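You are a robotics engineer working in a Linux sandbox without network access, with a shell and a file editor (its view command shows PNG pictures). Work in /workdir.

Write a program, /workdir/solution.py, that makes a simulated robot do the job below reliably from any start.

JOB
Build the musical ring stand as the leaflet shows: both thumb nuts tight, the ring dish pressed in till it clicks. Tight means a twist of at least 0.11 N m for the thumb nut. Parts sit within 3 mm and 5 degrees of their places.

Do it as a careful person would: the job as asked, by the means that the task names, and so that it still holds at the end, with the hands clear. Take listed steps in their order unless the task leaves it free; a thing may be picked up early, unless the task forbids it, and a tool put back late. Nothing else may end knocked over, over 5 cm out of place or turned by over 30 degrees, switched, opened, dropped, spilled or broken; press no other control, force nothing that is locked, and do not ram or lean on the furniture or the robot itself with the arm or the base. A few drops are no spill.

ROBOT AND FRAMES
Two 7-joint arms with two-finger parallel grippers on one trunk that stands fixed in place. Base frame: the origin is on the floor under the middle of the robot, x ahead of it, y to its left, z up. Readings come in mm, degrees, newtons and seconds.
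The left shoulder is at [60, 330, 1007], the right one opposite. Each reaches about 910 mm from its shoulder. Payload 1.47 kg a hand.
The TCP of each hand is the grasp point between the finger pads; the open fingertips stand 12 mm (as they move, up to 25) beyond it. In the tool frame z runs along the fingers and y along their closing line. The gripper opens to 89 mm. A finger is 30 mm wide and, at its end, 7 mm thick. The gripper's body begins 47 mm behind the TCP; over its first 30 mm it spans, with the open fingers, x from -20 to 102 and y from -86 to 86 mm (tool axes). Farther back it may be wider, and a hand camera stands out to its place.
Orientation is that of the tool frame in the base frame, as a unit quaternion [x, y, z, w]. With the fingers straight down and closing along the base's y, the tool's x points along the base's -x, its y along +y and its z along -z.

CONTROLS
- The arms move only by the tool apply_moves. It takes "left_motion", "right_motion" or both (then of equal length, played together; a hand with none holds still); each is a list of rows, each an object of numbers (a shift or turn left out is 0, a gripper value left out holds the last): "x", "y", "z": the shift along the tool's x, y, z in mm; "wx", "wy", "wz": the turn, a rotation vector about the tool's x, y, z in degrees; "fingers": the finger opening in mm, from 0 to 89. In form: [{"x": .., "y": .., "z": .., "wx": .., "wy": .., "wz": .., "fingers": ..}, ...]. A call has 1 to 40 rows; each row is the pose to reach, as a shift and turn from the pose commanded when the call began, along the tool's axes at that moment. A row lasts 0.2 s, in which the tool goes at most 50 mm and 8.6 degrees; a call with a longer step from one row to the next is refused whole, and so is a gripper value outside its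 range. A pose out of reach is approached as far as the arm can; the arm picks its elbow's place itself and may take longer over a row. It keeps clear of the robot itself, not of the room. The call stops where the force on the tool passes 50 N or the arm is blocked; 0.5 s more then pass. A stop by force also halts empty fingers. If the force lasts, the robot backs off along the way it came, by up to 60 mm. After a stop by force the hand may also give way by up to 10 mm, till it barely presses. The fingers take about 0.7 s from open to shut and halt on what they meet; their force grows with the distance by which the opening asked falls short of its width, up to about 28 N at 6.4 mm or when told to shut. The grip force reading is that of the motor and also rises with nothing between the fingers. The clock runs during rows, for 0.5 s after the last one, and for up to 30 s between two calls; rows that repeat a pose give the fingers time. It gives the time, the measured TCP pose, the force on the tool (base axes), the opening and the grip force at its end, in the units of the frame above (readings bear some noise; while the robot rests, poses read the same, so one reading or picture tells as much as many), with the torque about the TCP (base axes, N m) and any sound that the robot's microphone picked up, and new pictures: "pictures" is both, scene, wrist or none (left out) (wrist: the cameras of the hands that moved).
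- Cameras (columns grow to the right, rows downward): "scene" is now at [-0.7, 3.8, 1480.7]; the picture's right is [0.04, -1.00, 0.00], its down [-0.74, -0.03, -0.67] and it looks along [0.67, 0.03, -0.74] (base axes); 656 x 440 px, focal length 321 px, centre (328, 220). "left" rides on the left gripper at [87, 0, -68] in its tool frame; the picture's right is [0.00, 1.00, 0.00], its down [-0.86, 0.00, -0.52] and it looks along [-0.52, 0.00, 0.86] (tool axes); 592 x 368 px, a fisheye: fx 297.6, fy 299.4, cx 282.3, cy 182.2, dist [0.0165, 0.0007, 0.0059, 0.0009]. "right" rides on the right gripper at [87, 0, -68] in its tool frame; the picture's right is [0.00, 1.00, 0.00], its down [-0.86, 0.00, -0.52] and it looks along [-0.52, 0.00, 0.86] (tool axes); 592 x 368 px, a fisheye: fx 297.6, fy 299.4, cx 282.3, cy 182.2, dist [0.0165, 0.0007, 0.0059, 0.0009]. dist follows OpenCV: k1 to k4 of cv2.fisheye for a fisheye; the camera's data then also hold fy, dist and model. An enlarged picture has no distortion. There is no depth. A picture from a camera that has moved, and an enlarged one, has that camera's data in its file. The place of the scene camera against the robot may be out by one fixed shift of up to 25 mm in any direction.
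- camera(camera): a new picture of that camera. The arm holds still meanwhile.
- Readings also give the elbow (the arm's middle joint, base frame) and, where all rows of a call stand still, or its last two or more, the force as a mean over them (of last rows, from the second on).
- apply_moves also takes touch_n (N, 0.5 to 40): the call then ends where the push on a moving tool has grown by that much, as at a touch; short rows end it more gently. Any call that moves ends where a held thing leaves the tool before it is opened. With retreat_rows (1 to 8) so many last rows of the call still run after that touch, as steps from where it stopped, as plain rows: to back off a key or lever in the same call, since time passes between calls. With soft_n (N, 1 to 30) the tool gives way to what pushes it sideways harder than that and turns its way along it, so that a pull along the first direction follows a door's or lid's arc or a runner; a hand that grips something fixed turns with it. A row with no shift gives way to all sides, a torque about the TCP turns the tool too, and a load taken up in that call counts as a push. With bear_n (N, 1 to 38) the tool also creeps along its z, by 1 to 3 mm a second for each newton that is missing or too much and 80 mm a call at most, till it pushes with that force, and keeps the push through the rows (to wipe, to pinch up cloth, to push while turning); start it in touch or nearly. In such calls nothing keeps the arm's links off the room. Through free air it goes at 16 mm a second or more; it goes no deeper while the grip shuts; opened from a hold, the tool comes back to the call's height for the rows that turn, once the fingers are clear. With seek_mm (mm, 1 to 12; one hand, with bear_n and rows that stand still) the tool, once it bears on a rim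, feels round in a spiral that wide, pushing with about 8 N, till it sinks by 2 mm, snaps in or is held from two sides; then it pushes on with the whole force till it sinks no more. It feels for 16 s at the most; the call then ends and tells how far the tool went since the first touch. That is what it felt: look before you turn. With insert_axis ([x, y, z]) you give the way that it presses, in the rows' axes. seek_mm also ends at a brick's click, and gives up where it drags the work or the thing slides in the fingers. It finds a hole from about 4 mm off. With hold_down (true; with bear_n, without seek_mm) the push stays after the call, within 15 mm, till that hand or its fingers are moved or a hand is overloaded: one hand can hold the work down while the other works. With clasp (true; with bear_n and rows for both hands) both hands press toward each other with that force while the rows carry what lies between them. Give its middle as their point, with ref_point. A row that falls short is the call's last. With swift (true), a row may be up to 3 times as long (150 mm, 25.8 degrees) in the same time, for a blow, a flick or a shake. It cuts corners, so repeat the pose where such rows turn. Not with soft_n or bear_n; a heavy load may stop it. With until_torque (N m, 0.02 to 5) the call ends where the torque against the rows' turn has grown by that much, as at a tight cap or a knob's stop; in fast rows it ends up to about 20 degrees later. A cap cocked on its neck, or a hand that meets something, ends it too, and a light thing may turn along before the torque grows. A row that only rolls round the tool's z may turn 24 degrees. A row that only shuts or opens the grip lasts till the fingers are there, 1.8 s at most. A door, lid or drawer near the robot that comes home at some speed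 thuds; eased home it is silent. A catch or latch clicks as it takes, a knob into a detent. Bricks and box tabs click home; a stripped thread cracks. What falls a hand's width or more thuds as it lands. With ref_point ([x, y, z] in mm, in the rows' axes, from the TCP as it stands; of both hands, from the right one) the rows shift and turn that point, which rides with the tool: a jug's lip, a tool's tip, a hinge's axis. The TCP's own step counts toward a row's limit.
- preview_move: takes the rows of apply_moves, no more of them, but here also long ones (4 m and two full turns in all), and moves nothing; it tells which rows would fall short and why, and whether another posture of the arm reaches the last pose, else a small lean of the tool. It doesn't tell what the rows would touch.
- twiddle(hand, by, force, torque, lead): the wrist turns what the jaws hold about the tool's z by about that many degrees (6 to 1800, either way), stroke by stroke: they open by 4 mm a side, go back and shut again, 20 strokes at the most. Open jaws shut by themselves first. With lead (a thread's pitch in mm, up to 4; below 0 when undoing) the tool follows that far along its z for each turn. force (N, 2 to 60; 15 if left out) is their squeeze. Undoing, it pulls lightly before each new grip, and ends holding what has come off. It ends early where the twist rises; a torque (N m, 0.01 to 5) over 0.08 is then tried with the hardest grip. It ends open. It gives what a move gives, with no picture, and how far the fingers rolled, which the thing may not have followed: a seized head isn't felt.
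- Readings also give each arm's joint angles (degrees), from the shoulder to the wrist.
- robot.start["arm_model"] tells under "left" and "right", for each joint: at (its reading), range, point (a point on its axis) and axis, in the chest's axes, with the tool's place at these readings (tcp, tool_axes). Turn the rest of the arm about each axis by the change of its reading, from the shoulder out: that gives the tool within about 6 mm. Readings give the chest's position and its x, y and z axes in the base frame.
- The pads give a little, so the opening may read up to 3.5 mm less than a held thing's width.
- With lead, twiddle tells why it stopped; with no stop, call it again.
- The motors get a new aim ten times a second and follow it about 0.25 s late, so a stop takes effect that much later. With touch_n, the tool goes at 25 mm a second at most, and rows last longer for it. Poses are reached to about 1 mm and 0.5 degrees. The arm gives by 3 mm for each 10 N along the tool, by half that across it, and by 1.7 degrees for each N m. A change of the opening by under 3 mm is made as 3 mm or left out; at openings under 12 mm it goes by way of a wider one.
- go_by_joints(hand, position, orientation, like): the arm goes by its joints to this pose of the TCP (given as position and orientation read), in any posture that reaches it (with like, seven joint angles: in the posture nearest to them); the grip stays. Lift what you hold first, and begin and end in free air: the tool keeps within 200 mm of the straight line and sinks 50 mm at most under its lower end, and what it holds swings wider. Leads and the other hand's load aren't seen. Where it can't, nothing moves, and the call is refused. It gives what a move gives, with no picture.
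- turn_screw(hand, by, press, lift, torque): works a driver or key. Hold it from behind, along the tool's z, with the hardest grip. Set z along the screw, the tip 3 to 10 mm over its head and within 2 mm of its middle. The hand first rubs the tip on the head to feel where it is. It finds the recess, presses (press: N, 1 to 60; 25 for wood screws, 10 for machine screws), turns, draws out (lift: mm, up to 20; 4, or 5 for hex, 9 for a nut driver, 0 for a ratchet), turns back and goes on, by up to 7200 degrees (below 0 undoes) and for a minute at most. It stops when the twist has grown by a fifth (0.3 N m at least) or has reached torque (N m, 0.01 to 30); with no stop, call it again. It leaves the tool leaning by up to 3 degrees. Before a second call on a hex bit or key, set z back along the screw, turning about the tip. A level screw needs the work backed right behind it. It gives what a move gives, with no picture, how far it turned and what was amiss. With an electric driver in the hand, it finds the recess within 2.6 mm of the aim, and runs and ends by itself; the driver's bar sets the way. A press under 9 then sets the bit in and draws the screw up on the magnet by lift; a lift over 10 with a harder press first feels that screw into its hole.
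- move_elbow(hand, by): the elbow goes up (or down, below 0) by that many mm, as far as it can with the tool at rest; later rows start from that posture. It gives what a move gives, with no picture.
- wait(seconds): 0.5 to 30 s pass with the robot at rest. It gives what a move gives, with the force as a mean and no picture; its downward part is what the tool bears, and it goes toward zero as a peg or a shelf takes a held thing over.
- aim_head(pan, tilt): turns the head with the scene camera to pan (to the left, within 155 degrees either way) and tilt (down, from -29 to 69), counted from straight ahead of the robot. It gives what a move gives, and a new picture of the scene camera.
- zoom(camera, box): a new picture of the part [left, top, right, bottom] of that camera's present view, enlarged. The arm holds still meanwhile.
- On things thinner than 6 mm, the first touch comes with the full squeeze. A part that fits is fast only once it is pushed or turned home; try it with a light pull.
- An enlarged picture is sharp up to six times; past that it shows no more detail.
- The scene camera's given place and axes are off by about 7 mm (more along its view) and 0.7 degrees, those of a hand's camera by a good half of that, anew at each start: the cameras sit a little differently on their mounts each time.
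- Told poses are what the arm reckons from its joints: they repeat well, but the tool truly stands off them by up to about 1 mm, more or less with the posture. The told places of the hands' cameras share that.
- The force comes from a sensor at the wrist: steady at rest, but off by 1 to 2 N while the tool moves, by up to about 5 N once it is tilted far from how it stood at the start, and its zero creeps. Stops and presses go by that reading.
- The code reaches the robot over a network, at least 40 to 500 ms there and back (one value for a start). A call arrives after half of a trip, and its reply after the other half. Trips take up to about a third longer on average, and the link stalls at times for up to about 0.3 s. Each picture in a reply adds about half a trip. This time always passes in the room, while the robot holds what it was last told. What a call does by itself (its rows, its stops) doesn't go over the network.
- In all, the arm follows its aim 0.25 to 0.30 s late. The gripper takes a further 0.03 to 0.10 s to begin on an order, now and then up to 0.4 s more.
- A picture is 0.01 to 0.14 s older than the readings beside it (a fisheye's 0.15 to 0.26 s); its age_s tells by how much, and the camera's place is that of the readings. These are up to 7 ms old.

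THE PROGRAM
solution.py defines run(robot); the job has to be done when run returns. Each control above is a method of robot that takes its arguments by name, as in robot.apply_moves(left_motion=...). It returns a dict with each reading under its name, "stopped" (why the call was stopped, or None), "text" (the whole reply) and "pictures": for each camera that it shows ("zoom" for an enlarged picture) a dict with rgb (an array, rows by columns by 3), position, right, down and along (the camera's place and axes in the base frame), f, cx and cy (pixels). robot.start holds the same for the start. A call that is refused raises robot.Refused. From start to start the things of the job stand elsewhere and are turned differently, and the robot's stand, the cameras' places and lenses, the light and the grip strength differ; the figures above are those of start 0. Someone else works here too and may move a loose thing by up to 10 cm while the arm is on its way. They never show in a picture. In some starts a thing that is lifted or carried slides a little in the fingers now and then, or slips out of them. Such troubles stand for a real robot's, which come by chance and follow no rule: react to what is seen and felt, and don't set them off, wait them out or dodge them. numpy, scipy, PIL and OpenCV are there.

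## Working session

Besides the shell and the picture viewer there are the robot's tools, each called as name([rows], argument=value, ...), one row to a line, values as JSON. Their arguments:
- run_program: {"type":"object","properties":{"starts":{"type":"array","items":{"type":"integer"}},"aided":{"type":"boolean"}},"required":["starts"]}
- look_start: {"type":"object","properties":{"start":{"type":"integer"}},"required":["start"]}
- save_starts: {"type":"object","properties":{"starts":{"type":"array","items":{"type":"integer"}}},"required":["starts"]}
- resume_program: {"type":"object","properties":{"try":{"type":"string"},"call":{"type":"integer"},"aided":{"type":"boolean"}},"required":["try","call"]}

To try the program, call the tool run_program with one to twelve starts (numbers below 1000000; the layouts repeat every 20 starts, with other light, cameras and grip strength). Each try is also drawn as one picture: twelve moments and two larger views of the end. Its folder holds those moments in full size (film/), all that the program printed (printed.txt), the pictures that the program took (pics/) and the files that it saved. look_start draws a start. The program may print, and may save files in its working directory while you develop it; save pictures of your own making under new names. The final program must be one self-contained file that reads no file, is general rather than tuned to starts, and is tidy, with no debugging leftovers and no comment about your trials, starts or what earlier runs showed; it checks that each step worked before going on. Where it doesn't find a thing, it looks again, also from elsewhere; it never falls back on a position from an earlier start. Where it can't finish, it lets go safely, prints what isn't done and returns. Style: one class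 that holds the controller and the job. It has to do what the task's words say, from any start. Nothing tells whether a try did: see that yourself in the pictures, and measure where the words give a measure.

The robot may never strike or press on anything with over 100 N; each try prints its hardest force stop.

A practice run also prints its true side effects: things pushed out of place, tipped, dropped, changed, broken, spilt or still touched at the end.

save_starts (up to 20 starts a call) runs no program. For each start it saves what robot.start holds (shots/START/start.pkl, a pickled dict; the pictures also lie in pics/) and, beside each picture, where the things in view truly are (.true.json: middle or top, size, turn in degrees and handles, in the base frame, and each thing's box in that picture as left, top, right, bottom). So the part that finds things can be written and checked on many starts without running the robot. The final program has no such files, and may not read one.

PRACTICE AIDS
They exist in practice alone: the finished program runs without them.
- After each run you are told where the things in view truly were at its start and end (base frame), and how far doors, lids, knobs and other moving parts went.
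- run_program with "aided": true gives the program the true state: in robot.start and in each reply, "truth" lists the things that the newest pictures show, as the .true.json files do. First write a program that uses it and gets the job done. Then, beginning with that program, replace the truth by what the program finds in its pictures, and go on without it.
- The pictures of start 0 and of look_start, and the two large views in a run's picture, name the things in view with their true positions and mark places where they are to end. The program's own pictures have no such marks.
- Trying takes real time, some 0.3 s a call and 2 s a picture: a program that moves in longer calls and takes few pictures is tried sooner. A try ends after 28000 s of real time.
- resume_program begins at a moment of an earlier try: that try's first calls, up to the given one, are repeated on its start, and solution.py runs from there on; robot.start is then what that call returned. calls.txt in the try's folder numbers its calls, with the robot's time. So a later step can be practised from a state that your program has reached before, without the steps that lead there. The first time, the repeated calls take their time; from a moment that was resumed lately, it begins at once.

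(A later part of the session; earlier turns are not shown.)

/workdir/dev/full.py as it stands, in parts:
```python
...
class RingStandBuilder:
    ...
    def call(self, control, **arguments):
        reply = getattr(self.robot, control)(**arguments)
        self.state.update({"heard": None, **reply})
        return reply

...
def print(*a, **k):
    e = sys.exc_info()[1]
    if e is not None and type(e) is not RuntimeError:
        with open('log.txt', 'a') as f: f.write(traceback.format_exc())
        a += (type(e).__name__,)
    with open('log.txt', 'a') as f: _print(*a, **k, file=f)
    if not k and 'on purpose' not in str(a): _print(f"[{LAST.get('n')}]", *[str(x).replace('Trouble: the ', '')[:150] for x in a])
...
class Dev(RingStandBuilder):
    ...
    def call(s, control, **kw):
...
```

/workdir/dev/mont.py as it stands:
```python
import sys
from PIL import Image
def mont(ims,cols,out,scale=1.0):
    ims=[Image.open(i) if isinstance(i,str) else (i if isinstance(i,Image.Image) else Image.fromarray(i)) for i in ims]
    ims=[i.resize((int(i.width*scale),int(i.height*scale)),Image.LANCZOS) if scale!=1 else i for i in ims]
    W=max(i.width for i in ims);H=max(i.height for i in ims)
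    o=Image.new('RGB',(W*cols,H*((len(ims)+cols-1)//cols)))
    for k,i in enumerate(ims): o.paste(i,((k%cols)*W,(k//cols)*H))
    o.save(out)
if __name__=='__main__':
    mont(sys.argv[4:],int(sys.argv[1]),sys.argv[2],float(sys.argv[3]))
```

run_program(starts=[100,101,102,103,104,105,106,107,108,109])

```text
start 100: the simulator could not run this start; take another

start 101: the program ran to its end; ended at 1798 s after 683 calls; force stops 0; side effects: none; picture: runs/029_start101/film.png
truly, at the start (base frame, mm): wooden plinth middle [524.0, 102.0, 757.0], turned 166.0 degrees; music movement middle [488.0, -180.0, 749.0], turned -155.0 degrees; pillar middle [645.0, -36.0, 803.0], turned -93.0 degrees; pillar middle [643.0, -82.0, 803.0], turned -93.0 degrees; pillar middle [640.0, -128.0, 803.0], turned -93.0 degrees; pillar middle [638.0, -174.0, 803.0], turned -93.0 degrees; long pane middle [454.0, 373.0, 774.0], turned -87.0 degrees; long pane middle [498.0, 375.0, 774.0], turned -87.0 degrees; short pane middle [480.0, 287.0, 774.0], turned 3.0 degrees; short pane middle [482.0, 247.0, 774.0], turned 3.0 degrees; wooden cover middle [704.0, 373.0, 751.0], turned -21.0 degrees; thumb nut middle [493.0, -12.0, 750.0], turned 32.0 degrees; thumb nut middle [538.0, -99.0, 750.0], turned -77.0 degrees; ring dish middle [717.0, 58.0, 773.0], turned -74.0 degrees; pane holder middle [478.0, 329.0, 749.0], turned -87.0 degrees; pillar holder middle [639.0, -146.0, 757.0], turned -93.0 degrees
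truly, at the end (base frame, mm): wooden plinth middle [457.0, 111.0, 757.0], turned -180.0 degrees; music movement middle [458.0, 111.0, 770.0], turned -180.0 degrees; pillar middle [515.0, 154.0, 790.0], turned -89.0 degrees; pillar middle [400.0, 67.0, 790.0], turned -180.0 degrees; pillar middle [516.0, 68.0, 790.0], turned 0.0 degrees; pillar middle [399.0, 153.0, 790.0], turned -180.0 degrees; long pane middle [458.0, 153.0, 788.0], turned -180.0 degrees; long pane middle [458.0, 68.0, 788.0], turned -179.0 degrees; short pane middle [400.0, 111.0, 788.0], turned 90.0 degrees; short pane middle [516.0, 112.0, 788.0], turned 90.0 degrees; wooden cover middle [458.0, 111.0, 827.0], turned 0.0 degrees; thumb nut middle [420.0, 110.0, 778.0], turned -72.0 degrees; thumb nut middle [494.0, 111.0, 778.0], turned -158.0 degrees; ring dish middle [458.0, 111.0, 829.0], turned -64.0 degrees; pane holder middle [478.0, 329.0, 749.0], turned -87.0 degrees; pillar holder middle [639.0, -146.0, 757.0], turned -93.0 degrees
[97] nut 1 did not come between the fingers.
[269] nut 2 is not where it was.
[679] The ring stand is built: both nuts are tight and the dish has clicked in.

start 102: the program ran to its end; ended at 2102 s after 676 calls; force stops 0; side effects: none; picture: runs/029_start102/film.png
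truly, at the start (base frame, mm): wooden plinth middle [587.0, -40.0, 757.0], turned -5.0 degrees; music movement middle [613.0, -262.0, 749.0], turned 13.0 degrees; pillar middle [736.0, -126.0, 803.0], turned -83.0 degrees; pillar middle [742.0, -172.0, 803.0], turned -83.0 degrees; pillar middle [747.0, -218.0, 803.0], turned -83.0 degrees; pillar middle [753.0, -263.0, 803.0], turned -83.0 degrees; long pane middle [513.0, 269.0, 774.0], turned -96.0 degrees; long pane middle [556.0, 264.0, 774.0], turned -96.0 degrees; short pane middle [525.0, 180.0, 774.0], turned -6.0 degrees; short pane middle [521.0, 140.0, 774.0], turned -6.0 degrees; wooden cover middle [721.0, 192.0, 751.0], turned 53.0 degrees; thumb nut middle [670.0, -369.0, 750.0], turned -5.0 degrees; thumb nut middle [581.0, -332.0, 750.0], turned 108.0 degrees; ring dish middle [491.0, -270.0, 773.0], turned 73.0 degrees; pane holder middle [530.0, 222.0, 749.0], turned -96.0 degrees; pillar holder middle [750.0, -236.0, 757.0], turned -83.0 degrees
truly, at the end (base frame, mm): wooden plinth middle [530.0, -4.0, 757.0], turned -6.0 degrees; music movement middle [530.0, -3.0, 770.0], turned -6.0 degrees; pillar middle [583.0, -52.0, 790.0], turned 174.0 degrees; pillar middle [468.0, -41.0, 790.0], turned 174.0 degrees; pillar middle [592.0, 34.0, 790.0], turned -6.0 degrees; pillar middle [477.0, 45.0, 790.0], turned -5.0 degrees; long pane middle [526.0, -46.0, 788.0], turned 175.0 degrees; long pane middle [535.0, 40.0, 788.0], turned 174.0 degrees; short pane middle [526.0, 180.0, 774.0], turned -6.0 degrees; short pane middle [473.0, 1.0, 788.0], turned -96.0 degrees; wooden cover middle [721.0, 192.0, 751.0], turned 53.0 degrees; thumb nut middle [567.0, -7.0, 778.0], turned 111.0 degrees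; thumb nut middle [493.0, 0.0, 778.0], turned 86.0 degrees; ring dish middle [491.0, -270.0, 773.0], turned 73.0 degrees; pane holder middle [530.0, 221.0, 749.0], turned -96.0 degrees; pillar holder middle [749.0, -236.0, 757.0], turned -82.0 degrees
[459] short pane 1 does not sit in its place.
[503] short pane 1 does not sit in its place.
[533] short pane 1 is not to be seen.
[549] short pane 1 is not where it was.
[569] short pane 1 is not to be seen.
[583] short pane 1 is not where it was.
[603] short pane 1 is not to be seen.
[636] short pane 1 is not to be seen.
[652] short pane 1 is not where it was.
[672] short pane 1 is not to be seen.
[672] Giving up: too many mishaps. Not done: short pane 1, short pane 2, cover, dish.

start 103: the program ran to its end; ended at 1732 s after 658 calls; force stops 0; side effects: none; picture: runs/029_start103/film.png
truly, at the start (base frame, mm): wooden plinth middle [781.0, 6.0, 757.0], turned 178.0 degrees; music movement middle [590.0, -62.0, 749.0], turned 177.0 degrees; pillar middle [709.0, -140.0, 803.0], turned -89.0 degrees; pillar middle [709.0, -186.0, 803.0], turned -89.0 degrees; pillar middle [710.0, -232.0, 803.0], turned -89.0 degrees; pillar middle [710.0, -278.0, 803.0], turned -89.0 degrees; long pane middle [561.0, 255.0, 774.0], turned -99.0 degrees; long pane middle [605.0, 248.0, 774.0], turned -99.0 degrees; short pane middle [569.0, 166.0, 774.0], turned -9.0 degrees; short pane middle [562.0, 127.0, 774.0], turned -9.0 degrees; wooden cover middle [758.0, 217.0, 751.0], turned -158.0 degrees; thumb nut middle [600.0, -327.0, 750.0], turned -106.0 degrees; thumb nut middle [465.0, -147.0, 750.0], turned -121.0 degrees; ring dish middle [494.0, -230.0, 773.0], turned 166.0 degrees; pane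 holder middle [575.0, 207.0, 749.0], turned -99.0 degrees; pillar holder middle [710.0, -250.0, 757.0], turned -89.0 degrees
truly, at the end (base frame, mm): wooden plinth middle [530.0, -2.0, 757.0], turned 178.0 degrees; music movement middle [530.0, -1.0, 770.0], turned 178.0 degrees; pillar middle [587.0, -47.0, 789.0], turned 88.0 degrees; pillar middle [471.0, -43.0, 789.0], turned 178.0 degrees; pillar middle [589.0, 40.0, 789.0], turned -2.0 degrees; pillar middle [474.0, 43.0, 789.0], turned 178.0 degrees; long pane middle [529.0, -44.0, 788.0], turned 178.0 degrees; long pane middle [532.0, 42.0, 788.0], turned 178.0 degrees; short pane middle [472.0, 0.0, 788.0], turned 88.0 degrees; short pane middle [589.0, -4.0, 788.0], turned 88.0 degrees; wooden cover middle [531.0, -1.0, 827.0], turned -2.0 degrees; thumb nut middle [567.0, -3.0, 778.0], turned -4.0 degrees; thumb nut middle [493.0, -1.0, 778.0], turned 180.0 degrees; ring dish middle [530.0, -1.0, 829.0], turned -83.0 degrees; pane holder middle [576.0, 207.0, 749.0], turned -99.0 degrees; pillar holder middle [710.0, -250.0, 757.0], turned -89.0 degrees
[215] nut 2 is not where it was.
[245] nut 2 slipped out of the fingers.
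[267] nut 2 is not where it was.
[654] The ring stand is built: both nuts are tight and the dish has clicked in.

start 104: the program did not end by itself; ended at 127 s after 42 calls; force stops 0; side effects: none; picture: runs/029_start104/film.png
truly, at the start (base frame, mm): wooden plinth middle [515.0, -118.0, 757.0], turned -164.0 degrees; music movement middle [460.0, -327.0, 749.0], turned -42.0 degrees; pillar middle [662.0, -108.0, 803.0], turned -85.0 degrees; pillar middle [666.0, -154.0, 803.0], turned -85.0 degrees; pillar middle [671.0, -200.0, 803.0], turned -85.0 degrees; pillar middle [675.0, -246.0, 803.0], turned -85.0 degrees; long pane middle [495.0, 346.0, 774.0], turned -82.0 degrees; long pane middle [538.0, 352.0, 774.0], turned -82.0 degrees; short pane middle [528.0, 263.0, 774.0], turned 8.0 degrees; short pane middle [534.0, 223.0, 774.0], turned 8.0 degrees; wooden cover middle [736.0, 225.0, 751.0], turned 101.0 degrees; thumb nut middle [524.0, 75.0, 750.0], turned -159.0 degrees; thumb nut middle [737.0, -37.0, 750.0], turned -30.0 degrees; ring dish middle [550.0, -258.0, 773.0], turned 132.0 degrees; pane holder middle [523.0, 304.0, 749.0], turned -82.0 degrees; pillar holder middle [672.0, -218.0, 757.0], turned -85.0 degrees
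truly, at the end (base frame, mm): wooden plinth middle [515.0, -118.0, 757.0], turned -164.0 degrees; music movement middle [460.0, -327.0, 749.0], turned -42.0 degrees; pillar middle [662.0, -108.0, 803.0], turned -85.0 degrees; pillar middle [666.0, -154.0, 803.0], turned -85.0 degrees; pillar middle [671.0, -200.0, 803.0], turned -85.0 degrees; pillar middle [675.0, -246.0, 803.0], turned -85.0 degrees; long pane middle [495.0, 346.0, 774.0], turned -82.0 degrees; long pane middle [538.0, 352.0, 774.0], turned -82.0 degrees; short pane middle [528.0, 263.0, 774.0], turned 8.0 degrees; short pane middle [534.0, 223.0, 774.0], turned 8.0 degrees; wooden cover middle [736.0, 225.0, 751.0], turned 101.0 degrees; thumb nut middle [524.0, 75.0, 750.0], turned -159.0 degrees; thumb nut middle [737.0, -37.0, 750.0], turned -30.0 degrees; ring dish middle [550.0, -258.0, 773.0], turned 132.0 degrees; leaflet middle [939.0, 32.0, 873.0], turned -85.0 degrees; pane holder middle [523.0, 304.0, 749.0], turned -82.0 degrees

start 105: the program ran to its end; ended at 3127 s after 970 calls; force stops 0; side effects: none; picture: runs/029_start105/film.png
truly, at the start (base frame, mm): wooden plinth middle [691.0, -14.0, 757.0], turned -93.0 degrees; music movement middle [582.0, -155.0, 749.0], turned 37.0 degrees; pillar middle [722.0, -149.0, 803.0], turned -84.0 degrees; pillar middle [727.0, -195.0, 803.0], turned -84.0 degrees; pillar middle [733.0, -240.0, 803.0], turned -84.0 degrees; pillar middle [738.0, -286.0, 803.0], turned -84.0 degrees; long pane middle [570.0, 266.0, 774.0], turned -87.0 degrees; long pane middle [614.0, 269.0, 774.0], turned -87.0 degrees; short pane middle [597.0, 181.0, 774.0], turned 3.0 degrees; short pane middle [600.0, 141.0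, 774.0], turned 3.0 degrees; wooden cover middle [805.0, 217.0, 751.0], turned 80.0 degrees; thumb nut middle [498.0, -31.0, 750.0], turned 153.0 degrees; thumb nut middle [642.0, -330.0, 750.0], turned 60.0 degrees; ring dish middle [834.0, -167.0, 773.0], turned -116.0 degrees; pane holder middle [595.0, 223.0, 749.0], turned -87.0 degrees
truly, at the end (base frame, mm): wooden plinth middle [542.0, -2.0, 757.0], turned -92.0 degrees; music movement middle [542.0, -2.0, 770.0], turned -92.0 degrees; pillar middle [582.0, -62.0, 790.0], turned 178.0 degrees; pillar middle [497.0, -58.0, 789.0], turned 178.0 degrees; pillar middle [588.0, 54.0, 790.0], turned -2.0 degrees; pillar middle [502.0, 58.0, 790.0], turned 178.0 degrees; long pane middle [499.0, 1.0, 788.0], turned 88.0 degrees; long pane middle [585.0, -3.0, 788.0], turned -92.0 degrees; short pane middle [540.0, -59.0, 788.0], turned -3.0 degrees; short pane middle [545.0, 56.0, 788.0], turned -3.0 degrees; wooden cover middle [543.0, -2.0, 827.0], turned 87.0 degrees; thumb nut middle [540.0, -39.0, 778.0], turned 65.0 degrees; thumb nut middle [543.0, 35.0, 778.0], turned -131.0 degrees; ring dish middle [834.0, -167.0, 773.0], turned -116.0 degrees; pane holder middle [595.0, 222.0, 749.0], turned -87.0 degrees; pillar holder middle [732.0, -257.0, 757.0], turned -82.0 degrees
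[29] nut 1 is not where it was.
[121] nut 1 is not to be seen.
[243] nut 2 is not where it was.
[267] nut 2 is not where it was.
[291] nut 2 is not where it was.
[328] nut 2 is not to be seen.
[344] nut 2 is not where it was.
[384] nut 2 is not to be seen.
[400] nut 2 is not where it was.
[425] nut 2 is not where it was.
[736] short pane 1 slipped out of the fingers.
[808] cover did not come between the fingers.
[859] Trouble: found no way to handle the dish.
[871] Trouble: found no way to handle the dish.
[883] Trouble: found no way to handle the dish.
[895] Trouble: found no way to handle the dish.
[907] Trouble: found no way to handle the dish.
[919] Trouble: found no way to handle the dish.
[931] Trouble: found no way to handle the dish.
[943] Trouble: found no way to handle the dish.
[955] Trouble: found no way to handle the dish.
[967] Trouble: found no way to handle the dish.
[967] Giving up: too many mishaps. Not done: dish.

start 106: the program ran to its end; ended at 2415 s after 1099 calls; force stops 0; side effects: none; picture: runs/029_start106/film.png
truly, at the start (base frame, mm): wooden plinth middle [598.0, 44.0, 757.0], turned 58.0 degrees; music movement middle [692.0, -250.0, 749.0], turned -53.0 degrees; pillar middle [595.0, -114.0, 803.0], turned -91.0 degrees; pillar middle [594.0, -160.0, 803.0], turned -91.0 degrees; pillar middle [593.0, -206.0, 803.0], turned -91.0 degrees; pillar middle [592.0, -252.0, 803.0], turned -91.0 degrees; long pane middle [422.0, 318.0, 774.0], turned -71.0 degrees; long pane middle [464.0, 332.0, 774.0], turned -71.0 degrees; short pane middle [471.0, 243.0, 774.0], turned 19.0 degrees; short pane middle [483.0, 205.0, 774.0], turned 19.0 degrees; wooden cover middle [662.0, 293.0, 751.0], turned 105.0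 degrees; thumb nut middle [478.0, -247.0, 750.0], turned -24.0 degrees; thumb nut middle [799.0, -333.0, 750.0], turned -164.0 degrees; ring dish middle [415.0, -145.0, 773.0], turned -165.0 degrees; pane holder middle [457.0, 282.0, 749.0], turned -71.0 degrees
truly, at the end (base frame, mm): wooden plinth middle [518.0, 33.0, 757.0], turned 59.0 degrees; music movement middle [518.0, 33.0, 770.0], turned -121.0 degrees; pillar middle [525.0, -39.0, 790.0], turned 149.0 degrees; pillar middle [451.0, 5.0, 790.0], turned 149.0 degrees; pillar middle [585.0, 61.0, 790.0], turned -31.0 degrees; pillar middle [511.0, 105.0, 790.0], turned 151.0 degrees; long pane middle [481.0, 54.0, 788.0], turned 59.0 degrees; long pane middle [555.0, 11.0, 788.0], turned -121.0 degrees; short pane middle [488.0, -17.0, 788.0], turned -31.0 degrees; short pane middle [548.0, 83.0, 788.0], turned -31.0 degrees; wooden cover middle [665.0, 293.0, 751.0], turned 105.0 degrees; thumb nut middle [498.0, 1.0, 778.0], turned -150.0 degrees; thumb nut middle [537.0, 65.0, 778.0], turned -92.0 degrees; ring dish middle [415.0, -145.0, 773.0], turned -165.0 degrees; pane holder middle [457.0, 282.0, 749.0], turned -71.0 degrees; pillar holder middle [593.0, -224.0, 757.0], turned -91.0 degrees
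[565] cover does not go in.
[610] cover does not go in.
[684] cover does not go in.
[726] cover does not go in.
[797] cover does not go in.
[842] cover does not go in.
[928] cover does not go in.
[970] cover does not go in.
[1045] cover does not go in.
[1087] cover does not go in.
[1087] Giving up: too many mishaps. Not done: cover, dish.

start 107: the simulator could not run this start; take another

start 108: the program ran to its end; ended at 2470 s after 749 calls; force stops 0; side effects: none; picture: runs/029_start108/film.png
truly, at the start (base frame, mm): wooden plinth middle [673.0, 117.0, 757.0], turned 178.0 degrees; music movement middle [563.0, -86.0, 749.0], turned -71.0 degrees; pillar middle [745.0, -53.0, 803.0], turned -110.0 degrees; pillar middle [729.0, -96.0, 803.0], turned -110.0 degrees; pillar middle [714.0, -140.0, 803.0], turned -110.0 degrees; pillar middle [698.0, -183.0, 803.0], turned -110.0 degrees; long pane middle [496.0, 353.0, 774.0], turned -69.0 degrees; long pane middle [537.0, 369.0, 774.0], turned -69.0 degrees; short pane middle [547.0, 280.0, 774.0], turned 21.0 degrees; short pane middle [561.0, 242.0, 774.0], turned 21.0 degrees; wooden cover middle [756.0, 310.0, 751.0], turned 179.0 degrees; thumb nut middle [599.0, 21.0, 750.0], turned 18.0 degrees; thumb nut middle [470.0, 4.0, 750.0], turned 172.0 degrees; ring dish middle [821.0, 70.0, 760.0], turned -168.0 degrees; pane holder middle [532.0, 319.0, 749.0], turned -69.0 degrees
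truly, at the end (base frame, mm): wooden plinth middle [506.0, 70.0, 757.0], turned 177.0 degrees; music movement middle [506.0, 70.0, 770.0], turned 177.0 degrees; pillar middle [562.0, 24.0, 790.0], turned 178.0 degrees; pillar middle [446.0, 30.0, 790.0], turned 177.0 degrees; pillar middle [566.0, 110.0, 790.0], turned 177.0 degrees; pillar middle [450.0, 116.0, 790.0], turned 177.0 degrees; long pane middle [505.0, 26.0, 788.0], turned 177.0 degrees; long pane middle [509.0, 113.0, 788.0], turned 178.0 degrees; short pane middle [548.0, 282.0, 774.0], turned 18.0 degrees; short pane middle [564.0, 68.0, 788.0], turned 87.0 degrees; wooden cover middle [756.0, 310.0, 751.0], turned 179.0 degrees; thumb nut middle [543.0, 68.0, 778.0], turned 75.0 degrees; thumb nut middle [469.0, 71.0, 778.0], turned 81.0 degrees; ring dish middle [821.0, 70.0, 760.0], turned -168.0 degrees; pane holder middle [535.0, 322.0, 749.0], turned -72.0 degrees; pillar holder middle [708.0, -156.0, 757.0], turned -110.0 degrees
[116] nut 1 did not come between the fingers.
[486] short pane 1 is not where it was.
[510] short pane 1 is not where it was.
[565] short pane 1 does not sit in its place.
[599] short pane 1 is not to be seen.
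[619] short pane 1 is not to be seen.
[641] short pane 1 is not where it was.
[668] short pane 1 is not to be seen.
[695] short pane 1 is not to be seen.
[726] short pane 1 is not to be seen.
[746] short pane 1 is not to be seen.
[746] Giving up: too many mishaps. Not done: short pane 1, short pane 2, cover, dish.

start 109: the program ran to its end; ended at 1369 s after 638 calls; force stops 0; side effects: none; picture: runs/029_start109/film.png
truly, at the start (base frame, mm): wooden plinth middle [670.0, -3.0, 757.0], turned 27.0 degrees; music movement middle [476.0, -45.0, 749.0], turned 31.0 degrees; pillar middle [665.0, -156.0, 803.0], turned -90.0 degrees; pillar middle [664.0, -202.0, 803.0], turned -90.0 degrees; pillar middle [664.0, -248.0, 803.0], turned -90.0 degrees; pillar middle [664.0, -294.0, 803.0], turned -90.0 degrees; long pane middle [463.0, 289.0, 774.0], turned -111.0 degrees; long pane middle [504.0, 274.0, 774.0], turned -111.0 degrees; short pane middle [453.0, 200.0, 774.0], turned -21.0 degrees; short pane middle [439.0, 163.0, 774.0], turned -21.0 degrees; wooden cover middle [787.0, 203.0, 751.0], turned 15.0 degrees; thumb nut middle [440.0, -185.0, 750.0], turned -139.0 degrees; ring dish middle [561.0, -270.0, 773.0], turned 14.0 degrees; pane holder middle [468.0, 239.0, 749.0], turned -111.0 degrees
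truly, at the end (base frame, mm): wooden plinth middle [526.0, -8.0, 757.0], turned 27.0 degrees; music movement middle [526.0, -8.0, 770.0], turned 26.0 degrees; pillar middle [494.0, -73.0, 789.0], turned 117.0 degrees; pillar middle [597.0, -21.0, 789.0], turned 117.0 degrees; pillar middle [455.0, 4.0, 789.0], turned -63.0 degrees; pillar middle [559.0, 56.0, 789.0], turned 117.0 degrees; long pane middle [546.0, -47.0, 788.0], turned 27.0 degrees; long pane middle [507.0, 30.0, 788.0], turned -153.0 degrees; short pane middle [475.0, -34.0, 788.0], turned 117.0 degrees; short pane middle [579.0, 18.0, 788.0], turned 117.0 degrees; wooden cover middle [527.0, -8.0, 827.0], turned 27.0 degrees; thumb nut middle [493.0, -25.0, 778.0], turned -118.0 degrees; ring dish middle [526.0, -8.0, 829.0], turned -19.0 degrees; pane holder middle [468.0, 239.0, 749.0], turned -111.0 degrees; pillar holder middle [664.0, -266.0, 757.0], turned -90.0 degrees; slotted step middle [498.0, 605.0, 749.0], turned -92.0 degrees
[634] The ring stand is built: both nuts are tight and the dish has clicked in.
```

```bash
cd /workdir; ls runs | tail -12; tail -5 runs/029_start104/printed.txt; tail -8 runs/029_start104/log.txt; tail -3 runs/029_start104/calls.txt; ls runs/029_start100 runs/029_start107 2>&1 | head -20; free -m; df -h /workdir | tail -1
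```

```text
028_start7
028_start9
029_start100
029_start101
029_start102
029_start103
029_start104
029_start105
029_start106
029_start107
029_start108
029_start109
[9 15s] cal left 0.92 [ 1.73  0.88  1.73  0.35 -0.14 -0.46]
[16 22s] cal right 0.71 [-1.84  4.35 -6.65 -0.04  0.06  0.  ]
[27 50s]   detect dish False 
[27 50s]   detect dish False 
[36 103s] hunt dish [881. 131.] False 0.49 [905.  55. 815.] [-0.94  0.25  0.24]  10s
[36 103s]   truth []
40 121.5 s zoom
41 126.8 s apply_moves
42 127.0 s zoom
runs/029_start100:
h0051.pkl
log.txt
o0027_survey.jpg
o0029_looknut1.jpg
o0051_huntnut1.jpg
o0051_survey.jpg
o0053_looknut1.jpg
o0061_gaugenut1.jpg
o0068_looknut1.jpg
o0072_lookplinth.jpg
o0079_gaugeplinth.jpg
o0086_lookplinth.jpg
o0090_lookmovement.jpg
o0099_gaugemovement.jpg
o0102_gaugemovement.jpg
o0110_inspectmovement.jpg
o0113_looknut1.jpg
o0122_gaugenut1.jpg
o0125_gaugenut1.jpg
               total        used        free      shared  buff/cache   available
Mem:            3984         370        3121          13         724        3614
Swap:              0           0           0
/dev/vda        252G  5.1G   77G   7% /
```

```bash
cd /workdir; for s in 100 104 107; do echo == $s; ls runs/029_start$s | wc -l; cat runs/029_start$s/printed.txt | tail -5; tail -4 runs/029_start$s/log.txt | cut -c1-200; tail -2 runs/029_start$s/calls.txt; ls -l --time-style=full-iso runs/029_start$s | awk '{print $7}' | sort | sed -n '2p;$p'; done; dmesg 2>/dev/null | tail -5; for s in 101 102 103 105 106 108 109; do ls -l --time-style=full-iso runs/029_start$s | awk '{print $7}' | sort | sed -n '2p;$p' | cut -c1-8 | tr '\n' ' '; echo $s; done
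```

```text
== 100
26
[29] nut 1 is not where it was.
[125 329s]   gauge nut 1 2 share 0.72 plinth 0.86 [0.05 1.81 2.22 0.19] inhand [ 0.04  0.02 -0.06  0.07 -0.26  0.14]
[128 336s]   lower -0.5 [-1.5, -1.2, 3.5]
 z30.0 z29.6 z29.2 z28.5 z27.9 z27.3 z26.8 z26.1 z25.5 z25.2 T0.05/F3 T0.04/F3 T0.08/F3 T0.07/F3 T0.07/F4 T0.06/F3 T0.10/F4 T0.10/F4 T0.09/F5 T0.11/F4 T0.12/F4 T0.20/F4[219 530s]   inspect nut 1 0.66 
[219 530s] === saved nut 1
20:03:03.710128542
20:21:08.144366209
== 104
10
[27 50s]   detect dish False 
[27 50s]   detect dish False 
[36 103s] hunt dish [881. 131.] False 0.49 [905.  55. 815.] [-0.94  0.25  0.24]  10s
[36 103s]   truth []
41 126.8 s apply_moves
42 127.0 s zoom
00:00:00.000000000
20:12:29.079550950
== 107
28
[62] Trouble: found no way to handle the movement.
[115] nut 1 is not where it was.
[156] nut 1 is not where it was.
[149 443s]   gauge nut 1 1 share 0.85 mono inhand [-3.09 -0.03  0.99 -0.11 -0.47  0.23]
[152 450s]   lower -2.2 [0.3, -0.2, 1.1]
[156 456s]   look nut 1 False 0.81 [0. 0.]
Trouble: the nut 1 is not where it was.
20:01:37.353497285
20:21:07.655572822
00:00:00 20:54:40 101
00:00:00 21:13:19 102
00:00:00 20:51:12 103
00:00:00 21:31:10 105
00:00:00 21:19:43 106
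00:00:00 21:14:42 108
00:00:00 20:45:08 109tail: cannot open 'runs/029_start100/calls.txt' for reading: No such file or directory
tail: cannot open 'runs/029_start107/calls.txt' for reading: No such file or directory
```

```bash
cd /workdir
grep -v "^ z" runs/029_start102/log.txt | sed -n '/saved long pane 2/,$p' | cut -c1-220 | head -60
```

```text
[437 979s] === saved long pane 2
[437 979s] route short pane 1 left pick [522. 140. 807.  -6.   0.] place [472.   2. 821.  85.   0.] w 4 True 0.5s
[439 998s]   look short pane 1 True 0.86 [0.15 0.28]
[443 1006s]   grip 4.0 25.2 [-0.1, 0.1, 0.2] [ 1.29 -0.33 -0.92]
[448 1015s]   gauge short pane 1 2 share 0.69 plinth 0.72 [-1.73 -1.9   0.82  0.12] inhand [-0.55  0.32  0.52  0.19  0.59 -0.32]
[451 1029s]   gauge short pane 1 2 share 0.69 plinth 0.67 [-1.78 -1.67  1.18  0.12] inhand [-0.03 -0.12  0.01 -0.03 -0.15  0.11]
[454 1050s]   lower 1.0 [-1.7, 0.4, 6.0]
[459 1055s]   inspect short pane 1 0.76 [-2.96 -0.56  1.05 -0.27  0.09 -0.45]
Trouble: the short pane 1 does not sit in its place.
[481 1167s] hunt short pane 1 [456.  16.] True 0.80 [474.   7. 786.] [-0.   -0.07  1.  ]  8s
[481 1167s]   truth []
[481 1167s] survey 67s [] [ 414. -416.] {'plinth': [530.0, -4.0], 'cover': [722.0, 192.0], 'pane holder': [532.0, 221.0], 'pillar holder': [750.0, -235.0], 'dish': [488.0, -320.0]}
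[481 1167s] route short pane 1 left pick [472.   7. 819. -96.   0.] place [473.   1. 821.  85.   0.] w 4 True 0.6s
[483 1191s]   look short pane 1 True 0.82 [1.73 1.34]
[487 1199s]   grip 4.0 25.6 [-0.7, -0.1, 0.8] [-0.56 -0.9  -0.05]
[492 1211s]   gauge short pane 1 2 share 0.72 plinth 0.72 [-1.4  -1.65  1.11  0.27] inhand [ 6.58  0.28 -2.57  0.08  0.52 -0.29]
[495 1228s]   gauge short pane 1 2 share 0.75 plinth 0.70 [-1.47 -1.38  1.1   0.34] inhand [ 0.12 -0.07  0.18  0.08  0.16  0.05]
[498 1254s]   lower 1.1 [-1.2, 0.8, 5.4]
[503 1259s]   inspect short pane 1 0.24 [ 0.74 -0.   -0.18 -0.04  0.02  1.58]
Trouble: the short pane 1 does not sit in its place.
[524 1368s] hunt short pane 1 [592. -28.] False 0.51 [473.  -4. 777.] [-1.   -0.09 -0.  ]  8s
[524 1368s]   truth []
[524 1368s]   detect short pane 1 False 
[529 1413s] hunt short pane 1 [925. -23.] False 0.30 [899. 131. 787.] [ 0.48 -0.34  0.81]  4s
[529 1413s]   truth []
[533 1428s] hunt short pane 1 [926. -51.] False 0.00 [781.  66. 777.] [-0.95 -0.29 -0.11]  5s
[533 1428s]   truth []
[533 1428s] survey 119s ['short pane 1'] [ 414. -416.] {'plinth': [532.0, -4.0], 'cover': [722.0, 192.0], 'pane holder': [532.0, 222.0], 'pillar holder': [749.0, -235.0], 'dish': [488.0, -319.0]}
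Trouble: the short pane 1 is not to be seen.
[546 1469s] survey 79s [] [ 414. -416.] {'plinth': [532.0, -4.0], 'cover': [723.0, 193.0], 'pane holder': [532.0, 221.0], 'pillar holder': [749.0, -235.0], 'dish': [487.0, -319.0]}
[546 1469s] route short pane 1 left pick [524. 138. 807.  -6.   0.] place [474.   2. 821.  84.   0.] w 4 True 0.4s
[549 1510s]   look short pane 1 False 0.59 [0. 0.]
Trouble: the short pane 1 is not where it was.
[569 1594s] hunt short pane 1 [505. 131.] False 0.56 [480.   6. 779.] [-0.97 -0.2  -0.15]  7s
[569 1594s]   truth []
[569 1594s]   detect short pane 1 False 
[569 1594s] survey 68s ['short pane 1'] [ 414. -416.] {'plinth': [532.0, -4.0], 'cover': [722.0, 192.0], 'pane holder': [531.0, 221.0], 'pillar holder': [749.0, -235.0], 'dish': [487.0, -320.0]}
Trouble: the short pane 1 is not to be seen.
[580 1628s] survey 85s [] [ 414. -416.] {'plinth': [532.0, -4.0], 'cover': [723.0, 194.0], 'pane holder': [532.0, 221.0], 'pillar holder': [749.0, -235.0], 'dish': [487.0, -319.0]}
[580 1628s] route short pane 1 left pick [524. 138. 808.  -6.   0.] place [474.   1. 821.  84.   0.] w 4 True 0.4s
[583 1669s]   look short pane 1 False 0.64 [0. 0.]
Trouble: the short pane 1 is not where it was.
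[603 1753s] hunt short pane 1 [514. 155.] False 0.18 [507. 127. 784.] [ 0.9  -0.44  0.04]  8s
[603 1753s]   truth []
[603 1753s]   detect short pane 1 False 
[603 1753s] survey 87s ['short pane 1'] [ 414. -416.] {'plinth': [532.0, -4.0], 'cover': [723.0, 192.0], 'pane holder': [532.0, 221.0], 'pillar holder': [750.0, -236.0], 'dish': [488.0, -320.0]}
Trouble: the short pane 1 is not to be seen.
[622 1844s] hunt short pane 1 [520. 118.] False 0.41 [477.  -0. 783.] [-0.99 -0.14  0.08]  7s
[622 1844s]   truth []
[622 1844s]   detect short pane 1 False 
[632 1890s] hunt short pane 1 [ 921. -209.] False 0.11 [ 782. -233.  787.] [ 0.99 -0.04 -0.17]  7s
[632 1890s]   truth []
[636 1907s] hunt short pane 1 [924. -23.] False 0.29 [878. 108. 791.] [-0.86  0.34 -0.39]  5s
[636 1907s]   truth []
[636 1907s] survey 109s ['short pane 1'] [ 414. -416.] {'plinth': [531.0, -4.0], 'cover': [722.0, 192.0], 'pane holder': [531.0, 221.0], 'pillar holder': [749.0, -235.0], 'dish': [487.0, -319.0]}
Trouble: the short pane 1 is not to be seen.
[649 1948s] survey 74s [] [ 414. -416.] {'plinth': [531.0, -4.0], 'cover': [723.0, 193.0], 'pane holder': [532.0, 221.0], 'pillar holder': [749.0, -235.0], 'dish': [487.0, -319.0]}
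[649 1948s] route short pane 1 left pick [524. 137. 807.  -6.   0.] place [474.   2. 821.  84.   0.] w 4 True 0.5s
[652 1989s]   look short pane 1 False 0.59 [0. 0.]
Trouble: the short pane 1 is not where it was.
```

```bash
cd /workdir; grep -v "^ z" runs/029_start108/log.txt | sed -n '/saved long pane 2/,$p' | cut -c1-220 | head -50
```

```text
[484 1111s] === saved long pane 2
[484 1111s] route short pane 1 left pick [562. 243. 807.  21.   0.] place [565.  67. 821.  87.   0.] w 4 True 0.9s
[486 1120s]   look short pane 1 False 0.83 [0. 0.]
Trouble: the short pane 1 is not where it was.
[508 1215s] hunt short pane 1 [546. 256.] True 0.84 [561. 242. 776.] [-0.01  0.01 -1.  ]  7s
[508 1215s]   truth []
[508 1215s] survey 53s [] [ 414. -316.] {'plinth': [507.0, 70.0], 'cover': [757.0, 310.0], 'pane holder': [533.0, 320.0], 'pillar holder': [710.0, -155.0], 'dish': [769.0, 85.0]}
[508 1215s] route short pane 1 left pick [561. 242. 810.  21.   1.] place [565.  68. 821.  87.   0.] w 4 True 1.0s
[510 1234s]   look short pane 1 False 0.73 [0. 0.]
Trouble: the short pane 1 is not where it was.
[522 1266s]   detect plinth False 
[533 1333s] hunt plinth [510.  51.] True 1.01 [506.  70. 759.] [ 0.01 -0.    1.  ]  18s
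[533 1333s]   truth []
[541 1389s] hunt short pane 1 [565. 222.] True 1.03 [563. 242. 778.] [ 0.02 -0.07  1.  ]  7s
[541 1389s]   truth []
[541 1389s] survey 103s [] [ 414. -316.] {'cover': [757.0, 310.0], 'pane holder': [534.0, 320.0], 'pillar holder': [710.0, -156.0], 'dish': [769.0, 84.0], 'plinth': [506.0, 70.0]}
[541 1389s] route short pane 1 left pick [564. 240. 812.  20.  -1.] place [564.  68. 822.  87.   0.] w 4 True 1.3s
[543 1416s]   look short pane 1 True 0.65 [2.98 3.2 ]
[547 1425s]   grip 4.1 25.9 [0.7, -1.3, -1.7] [-0.42 -0.54 -0.91]
[551 1433s]   gauge short pane 1 2 share 0.77 plinth 0.83 [ 2.58 -2.95  0.09 -0.2 ] inhand [ 1.35 -0.36  5.1  -0.92  0.21  0.33]
[554 1442s]   gauge short pane 1 2 share 0.77 plinth 0.81 [ 2.55 -2.82 -0.07 -0.16] inhand [ 0.07  0.07  0.89  0.37  1.88 -0.05]
[557 1451s]   gauge short pane 1 2 share 0.82 plinth 0.81 [ 2.61 -2.49 -0.15 -0.18] inhand [ 0.38  0.1  -0.2   0.21  0.38 -0.04]
[560 1467s]   lower -0.0 [-0.4, -0.8, 2.3]
[565 1473s]   inspect short pane 1 0.73 [ 1.44 -0.15 -2.51  0.48  0.31 -0.66]
Trouble: the short pane 1 does not sit in its place.
[577 1513s]   detect plinth False 
[586 1575s] hunt plinth [517.  88.] True 0.99 [506.  70. 759.] [ 0. -0.  1.]  16s
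[586 1575s]   truth []
[593 1616s] hunt short pane 1 [574.  86.] False 0.42 [562. 237. 763.] [-0.15 -0.71 -0.69]  8s
[593 1616s]   truth []
[593 1616s]   detect short pane 1 False 
[599 1662s] hunt short pane 1 [922.  45.] False 0.06 [766.  95. 781.] [-0.99  0.1   0.12]  7s
[599 1662s]   truth []
[599 1662s] survey 113s ['short pane 1'] [ 414. -316.] {'cover': [757.0, 311.0], 'pane holder': [536.0, 323.0], 'pillar holder': [710.0, -156.0], 'dish': [772.0, 87.0], 'plinth': [506.0, 70.0]}
Trouble: the short pane 1 is not to be seen.
[619 1766s] hunt short pane 1 [546.  61.] False 0.43 [566.  65. 778.] [-0.99  0.05  0.12]  8s
[619 1766s]   truth []
[619 1766s]   detect short pane 1 False 
[619 1766s] survey 54s ['short pane 1'] [ 414. -316.] {'plinth': [507.0, 70.0], 'cover': [757.0, 310.0], 'pane holder': [536.0, 322.0], 'pillar holder': [710.0, -155.0], 'dish': [769.0, 84.0]}
Trouble: the short pane 1 is not to be seen.
[630 1810s]   detect plinth False 
[639 1874s] hunt plinth [526.  64.] True 1.00 [506.  70. 759.] [ 0. -0.  1.]  17s
[639 1874s]   truth []
[639 1874s] survey 90s [] [ 414. -316.] {'cover': [757.0, 310.0], 'pane holder': [536.0, 323.0], 'pillar holder': [710.0, -156.0], 'dish': [769.0, 85.0], 'plinth': [506.0, 70.0]}
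[639 1874s] route short pane 1 left pick [560. 246. 807.  17.   0.] place [564.  67. 822.  87.   0.] w 4 True 0.5s
[641 1903s]   look short pane 1 False 0.54 [0. 0.]
Trouble: the short pane 1 is not where it was.
[653 1933s]   detect plinth False 
[661 1991s] hunt plinth [496.  87.] True 1.00 [507.  71. 759.] [ 0. -0.  1.]  19s
[661 1991s]   truth []
```

```bash
cd /workdir; python3 dev/mont.py 2 /tmp/m.png 0.8 runs/029_start102/o0459_inspect* runs/029_start102/o0503_inspect* runs/029_start108/o0565_inspect* runs/029_start108/o0486_look*; python3 -c "
from PIL import Image; print(Image.open('/tmp/m.png').size)"
```

```text
(1894, 946)
```

View /tmp/m.png

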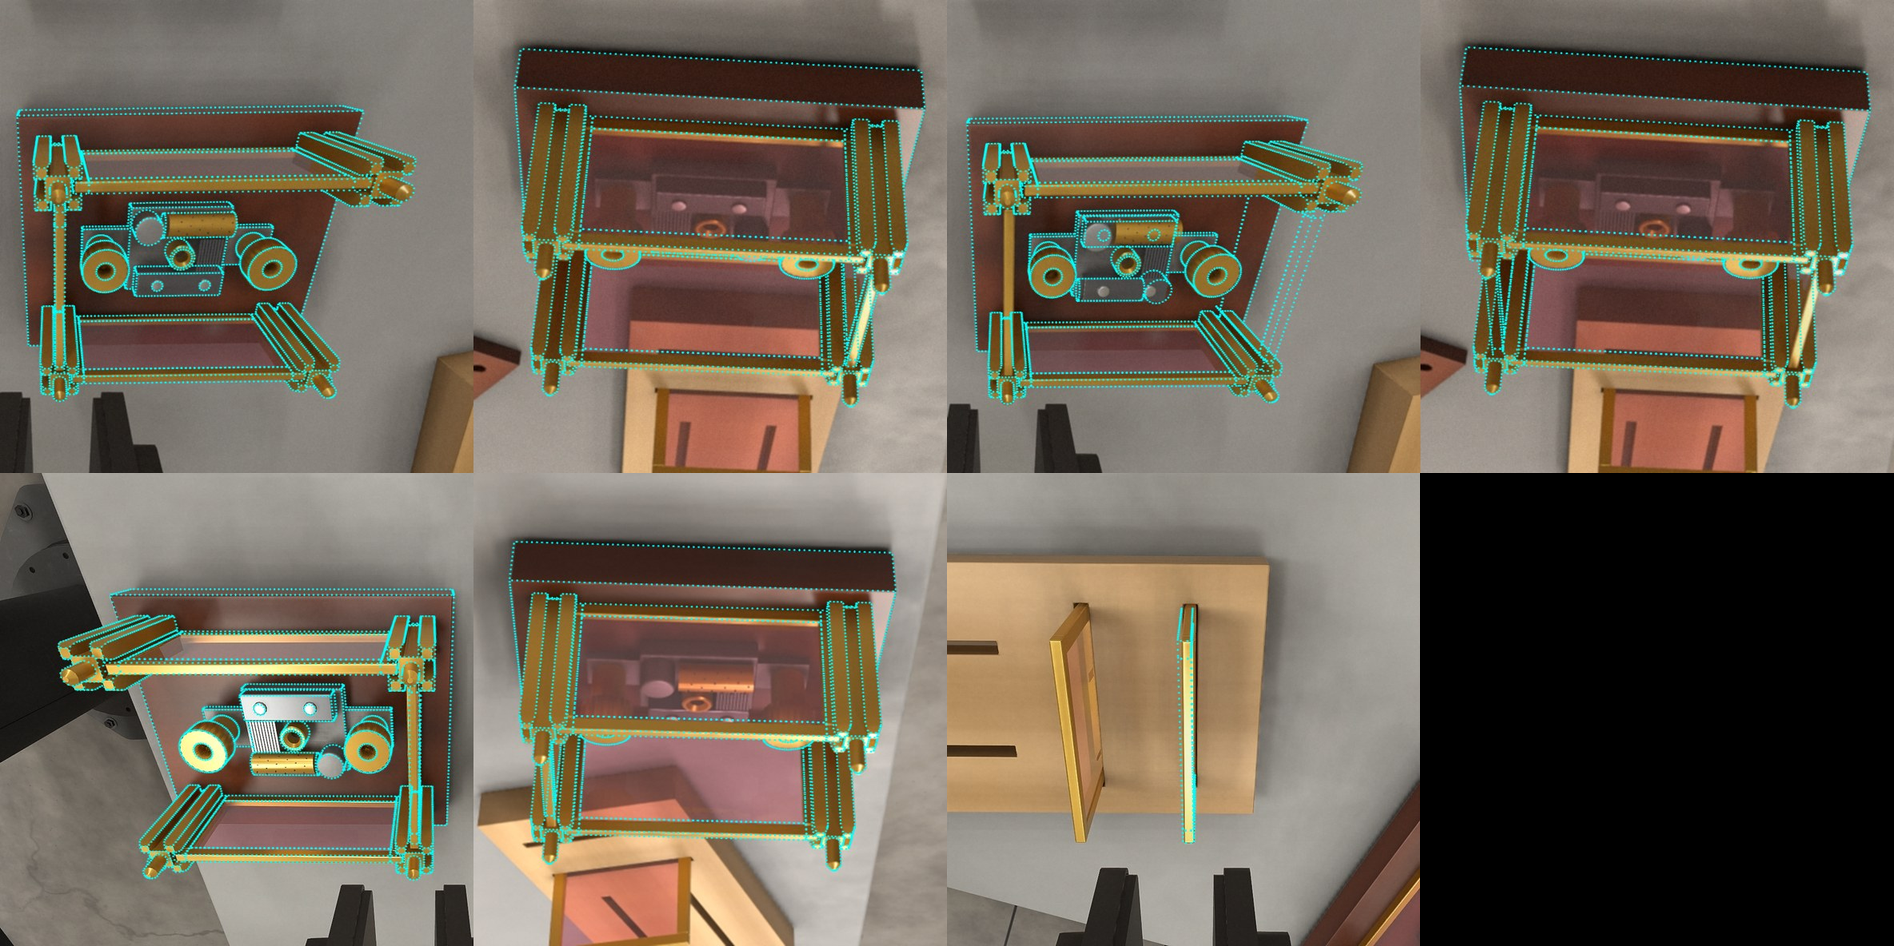

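```bash
cd /workdir; grep -v "^ z" runs/029_start105/log.txt | grep -v "truth" | sed -n '3,75p' | cut -c1-190
```

```text
[27 44s] survey 58s [] [ 464. -416.] {'plinth': [690.0, -14.0], 'cover': [804.0, 216.0], 'pane holder': [595.0, 223.0], 'pillar holder': [735.0, -258.0], 'movement': [581.0, -155.0], 'nut 1'
[27 44s] route nut 1 right pick [509. -37. 785. -60.   0.] place [ 576. -268.  785.  -60.    0.] w 21.1 True 69.6s
[29 79s]   look nut 1 False 0.33 [0. 0.]
Trouble: the nut 1 is not where it was.
[50 164s] hunt nut 1 [493. -24.] False 0.38 [ 585. -143.  772.] [-0.91 -0.01 -0.42]  18s
[50 164s]   detect nut 1 False 
[57 193s] hunt nut 1 [ 643. -331.] False 0.50 [ 639. -336.  754.] [ 0.03 -0.09  1.  ]  8s
[65 221s] hunt nut 1 [ 640. -335.] False 0.50 [ 638. -336.  754.] [ 0.03 -0.1   0.99]  8s
[65 221s] survey 91s ['nut 1'] [ 464. -416.] {'plinth': [690.0, -14.0], 'cover': [805.0, 217.0], 'pane holder': [595.0, 223.0], 'pillar holder': [735.0, -258.0], 'movement': [582.0, -156.0],
[65 221s] route nut 2 right pick [508. -37. 769. -29. -27.] place [ 632. -206.  770.   30.   50.] w 21.1 True 23.5s
[67 248s]   look nut 2 True 0.77 [1.36 1.99]
[71 254s]   grip 21.1 27.5 [0.2, 0.4, 0.6] [-0.3  -0.69  0.15]
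[75 263s]   gauge nut 2 1 share 0.95 mono inhand [-1.11  0.01  2.5  -0.05  6.23  0.11]
[78 268s]   lower -1.9 [-0.5, 0.6, 0.4]
[82 271s]   look nut 2 True 0.77 [1.92 0.  ]
[82 271s] route plinth right pick [690. -14. 779.  -3.   0.] place [544.  -6. 779.  -3.   0.] w 79 True 0.5s
[85 279s]   look plinth True 0.91 [0.61 0.09]
[89 285s]   grip 78.4 27.9 [-0.5, -0.4, -0.1] [ 0.47  0.53 -0.01]
[92 290s]   gauge plinth 1 share 0.89 mono inhand [-0.    0.03 -0.18 -0.1   0.21  0.  ]
[95 294s]   lower -0.3 [-0.4, 0.0, -2.2]
[99 298s]   look plinth True 0.92 [0.46 0.02]
[99 298s] route movement right pick [ 582. -156.  765.   37.    0.] place [544.  -6. 786. -93.   0.] w 42 True 1.1s
[101 303s]   look movement True 0.82 [0.63 0.04]
[105 309s]   grip 42.2 27.7 [-0.3, 0.2, -0.2] [ 0.01 -0.06  0.97]
[110 319s]   gauge movement 2 share 0.62 plinth 0.77 [-1.27 -0.84  1.97  0.02] inhand [-0.25 -0.01 -0.78  0.2  -0.14  0.16]
[113 321s]   gauge movement 2 share 0.60 plinth 0.80 [-1.39 -0.99  1.79  0.  ] inhand [ 0.03  0.01 -0.04  0.1   0.13 -0.05]
[116 327s]   lower -0.7 [-1.1, -0.5, 3.4]
[121 332s]   inspect movement 0.71 [-0.05  0.35 -0.06  0.06  0.05  0.14]
[121 332s] === saved movement
Trouble: the nut 1 is not to be seen.
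[134 362s] survey 42s [] [ 464. -416.] {'plinth': [544.0, -5.0], 'cover': [805.0, 217.0], 'pane holder': [595.0, 223.0], 'pillar holder': [735.0, -258.0], 'nut 1': [645.0, -200.0], 'nut 2': 
[134 362s] route nut 1 right pick [ 645. -200.  785.   60.    0.] place [542. -42. 815. -63.   0.] w 21.1 True 1.3s
[136 397s]   look nut 1 True 0.76 [0.76 0.  ]
[140 403s]   grip 20.4 27.9 [-0.1, 0.4, -0.1] [0.47 0.98 0.41]
[145 412s]   gauge nut 1 2 share 0.66 plinth 0.82 [-0.89 -1.55  1.9   0.13] inhand [-0.29 -0.07 -0.27 -0.25  0.25  0.23]
[148 415s]   gauge nut 1 2 share 0.65 plinth 0.82 [-0.75 -1.31  2.01  0.11] inhand [ 0.06 -0.04  0.04 -0.21 -0.81  0.14]
[151 420s]   lower -0.9 [-2.3, -0.5, 3.5]
[241 581s] === saved nut 1
[241 581s] route nut 2 right pick [ 638. -336.  785.   90.    0.] place [545.  33. 814. -64.   0.] w 21.1 True 1.0s
[243 587s]   look nut 2 False 0.20 [0. 0.]
Trouble: the nut 2 is not where it was.
[264 673s] hunt nut 2 [ 623. -323.] False 0.51 [ 639. -334.  751.] [ 0.07 -0.07  1.  ]  8s
[264 673s] survey 56s [] [ 464. -416.] {'plinth': [543.0, -4.0], 'cover': [804.0, 217.0], 'pane holder': [595.0, 223.0], 'pillar holder': [736.0, -258.0], 'dish': [835.0, -118.0], 'nut 2': [
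[264 673s] route nut 2 right pick [ 639. -336.  785.   90.    0.] place [545.  33. 814. -64.   0.] w 21.1 True 1.4s
[267 701s]   look nut 2 False 0.22 [0. 0.]
Trouble: the nut 2 is not where it was.
[288 790s] hunt nut 2 [ 642. -356.] False 0.66 [ 640. -335.  752.] [ 0.26  0.08 -0.96]  9s
[288 790s] survey 61s [] [ 464. -416.] {'plinth': [543.0, -4.0], 'cover': [805.0, 216.0], 'pane holder': [595.0, 223.0], 'pillar holder': [735.0, -258.0], 'dish': [834.0, -117.0], 'nut 2': [
[288 790s] route nut 2 right pick [ 638. -338.  785.   89.    0.] place [545.  32. 814. -64.   0.] w 21.1 True 1.4s
[291 815s]   look nut 2 False 0.24 [0. 0.]
Trouble: the nut 2 is not where it was.
[312 904s] hunt nut 2 [ 648. -321.] False 0.46 [ 638. -337.  755.] [ 0.01 -0.1   0.99]  9s
[312 904s]   detect nut 2 False 
[320 940s] hunt nut 2 [ 643. -331.] False 0.50 [ 638. -337.  755.] [ 0.03 -0.11  0.99]  9s
[328 973s] hunt nut 2 [ 640. -337.] False 0.50 [ 638. -333.  751.] [ 0.02 -0.05  1.  ]  8s
[328 973s] survey 78s ['nut 2'] [ 464. -416.] {'plinth': [543.0, -4.0], 'cover': [805.0, 217.0], 'pane holder': [595.0, 223.0], 'pillar holder': [735.0, -259.0], 'dish': [836.0, -118.0]}
Trouble: the nut 2 is not to be seen.
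[341 1015s] survey 43s [] [ 464. -416.] {'plinth': [543.0, -4.0], 'cover': [805.0, 216.0], 'pane holder': [595.0, 223.0], 'pillar holder': [735.0, -258.0], 'nut 2': [638.0, -338.0], 'dish': 
[341 1015s] route nut 2 right pick [ 638. -338.  785.   90.    0.] place [545.  33. 815. -64.   0.] w 21.1 True 0.8s
[344 1053s]   look nut 2 False 0.22 [0. 0.]
Trouble: the nut 2 is not where it was.
[366 1146s] hunt nut 2 [ 657. -344.] False 0.60 [ 639. -334.  750.] [-0.1  -0.12  0.99]  9s
[366 1146s]   detect nut 2 False 
[375 1187s] hunt nut 2 [ 642. -332.] False 0.65 [ 640. -335.  751.] [ 0.22  0.06 -0.97]  10s
[384 1233s] hunt nut 2 [ 641. -335.] False 0.48 [ 637. -333.  750.] [-0.01 -0.08  1.  ]  9s
[384 1233s] survey 90s ['nut 2'] [ 464. -416.] {'plinth': [543.0, -4.0], 'cover': [805.0, 217.0], 'pane holder': [595.0, 223.0], 'pillar holder': [735.0, -259.0], 'dish': [835.0, -118.0]}
Trouble: the nut 2 is not to be seen.
[397 1282s] survey 50s [] [ 464. -416.] {'plinth': [543.0, -4.0], 'cover': [805.0, 217.0], 'pane holder': [595.0, 223.0], 'pillar holder': [735.0, -258.0], 'nut 2': [639.0, -336.0], 'dish': 
[397 1282s] route nut 2 right pick [ 639. -336.  785.   90.    0.] place [546.  33. 814. -64.   0.] w 21.1 True 3.6s
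[400 1319s]   look nut 2 False 0.22 [0. 0.]
Trouble: the nut 2 is not where it was.
[422 1411s] hunt nut 2 [ 635. -355.] False 0.67 [ 640. -335.  752.] [ 0.24  0.08 -0.97]  9s
[422 1411s] survey 55s [] [ 464. -416.] {'plinth': [543.0, -4.0], 'cover': [805.0, 217.0], 'pane holder': [595.0, 223.0], 'pillar holder': [736.0, -258.0], 'dish': [834.0, -117.0], 'nut 2': 
```

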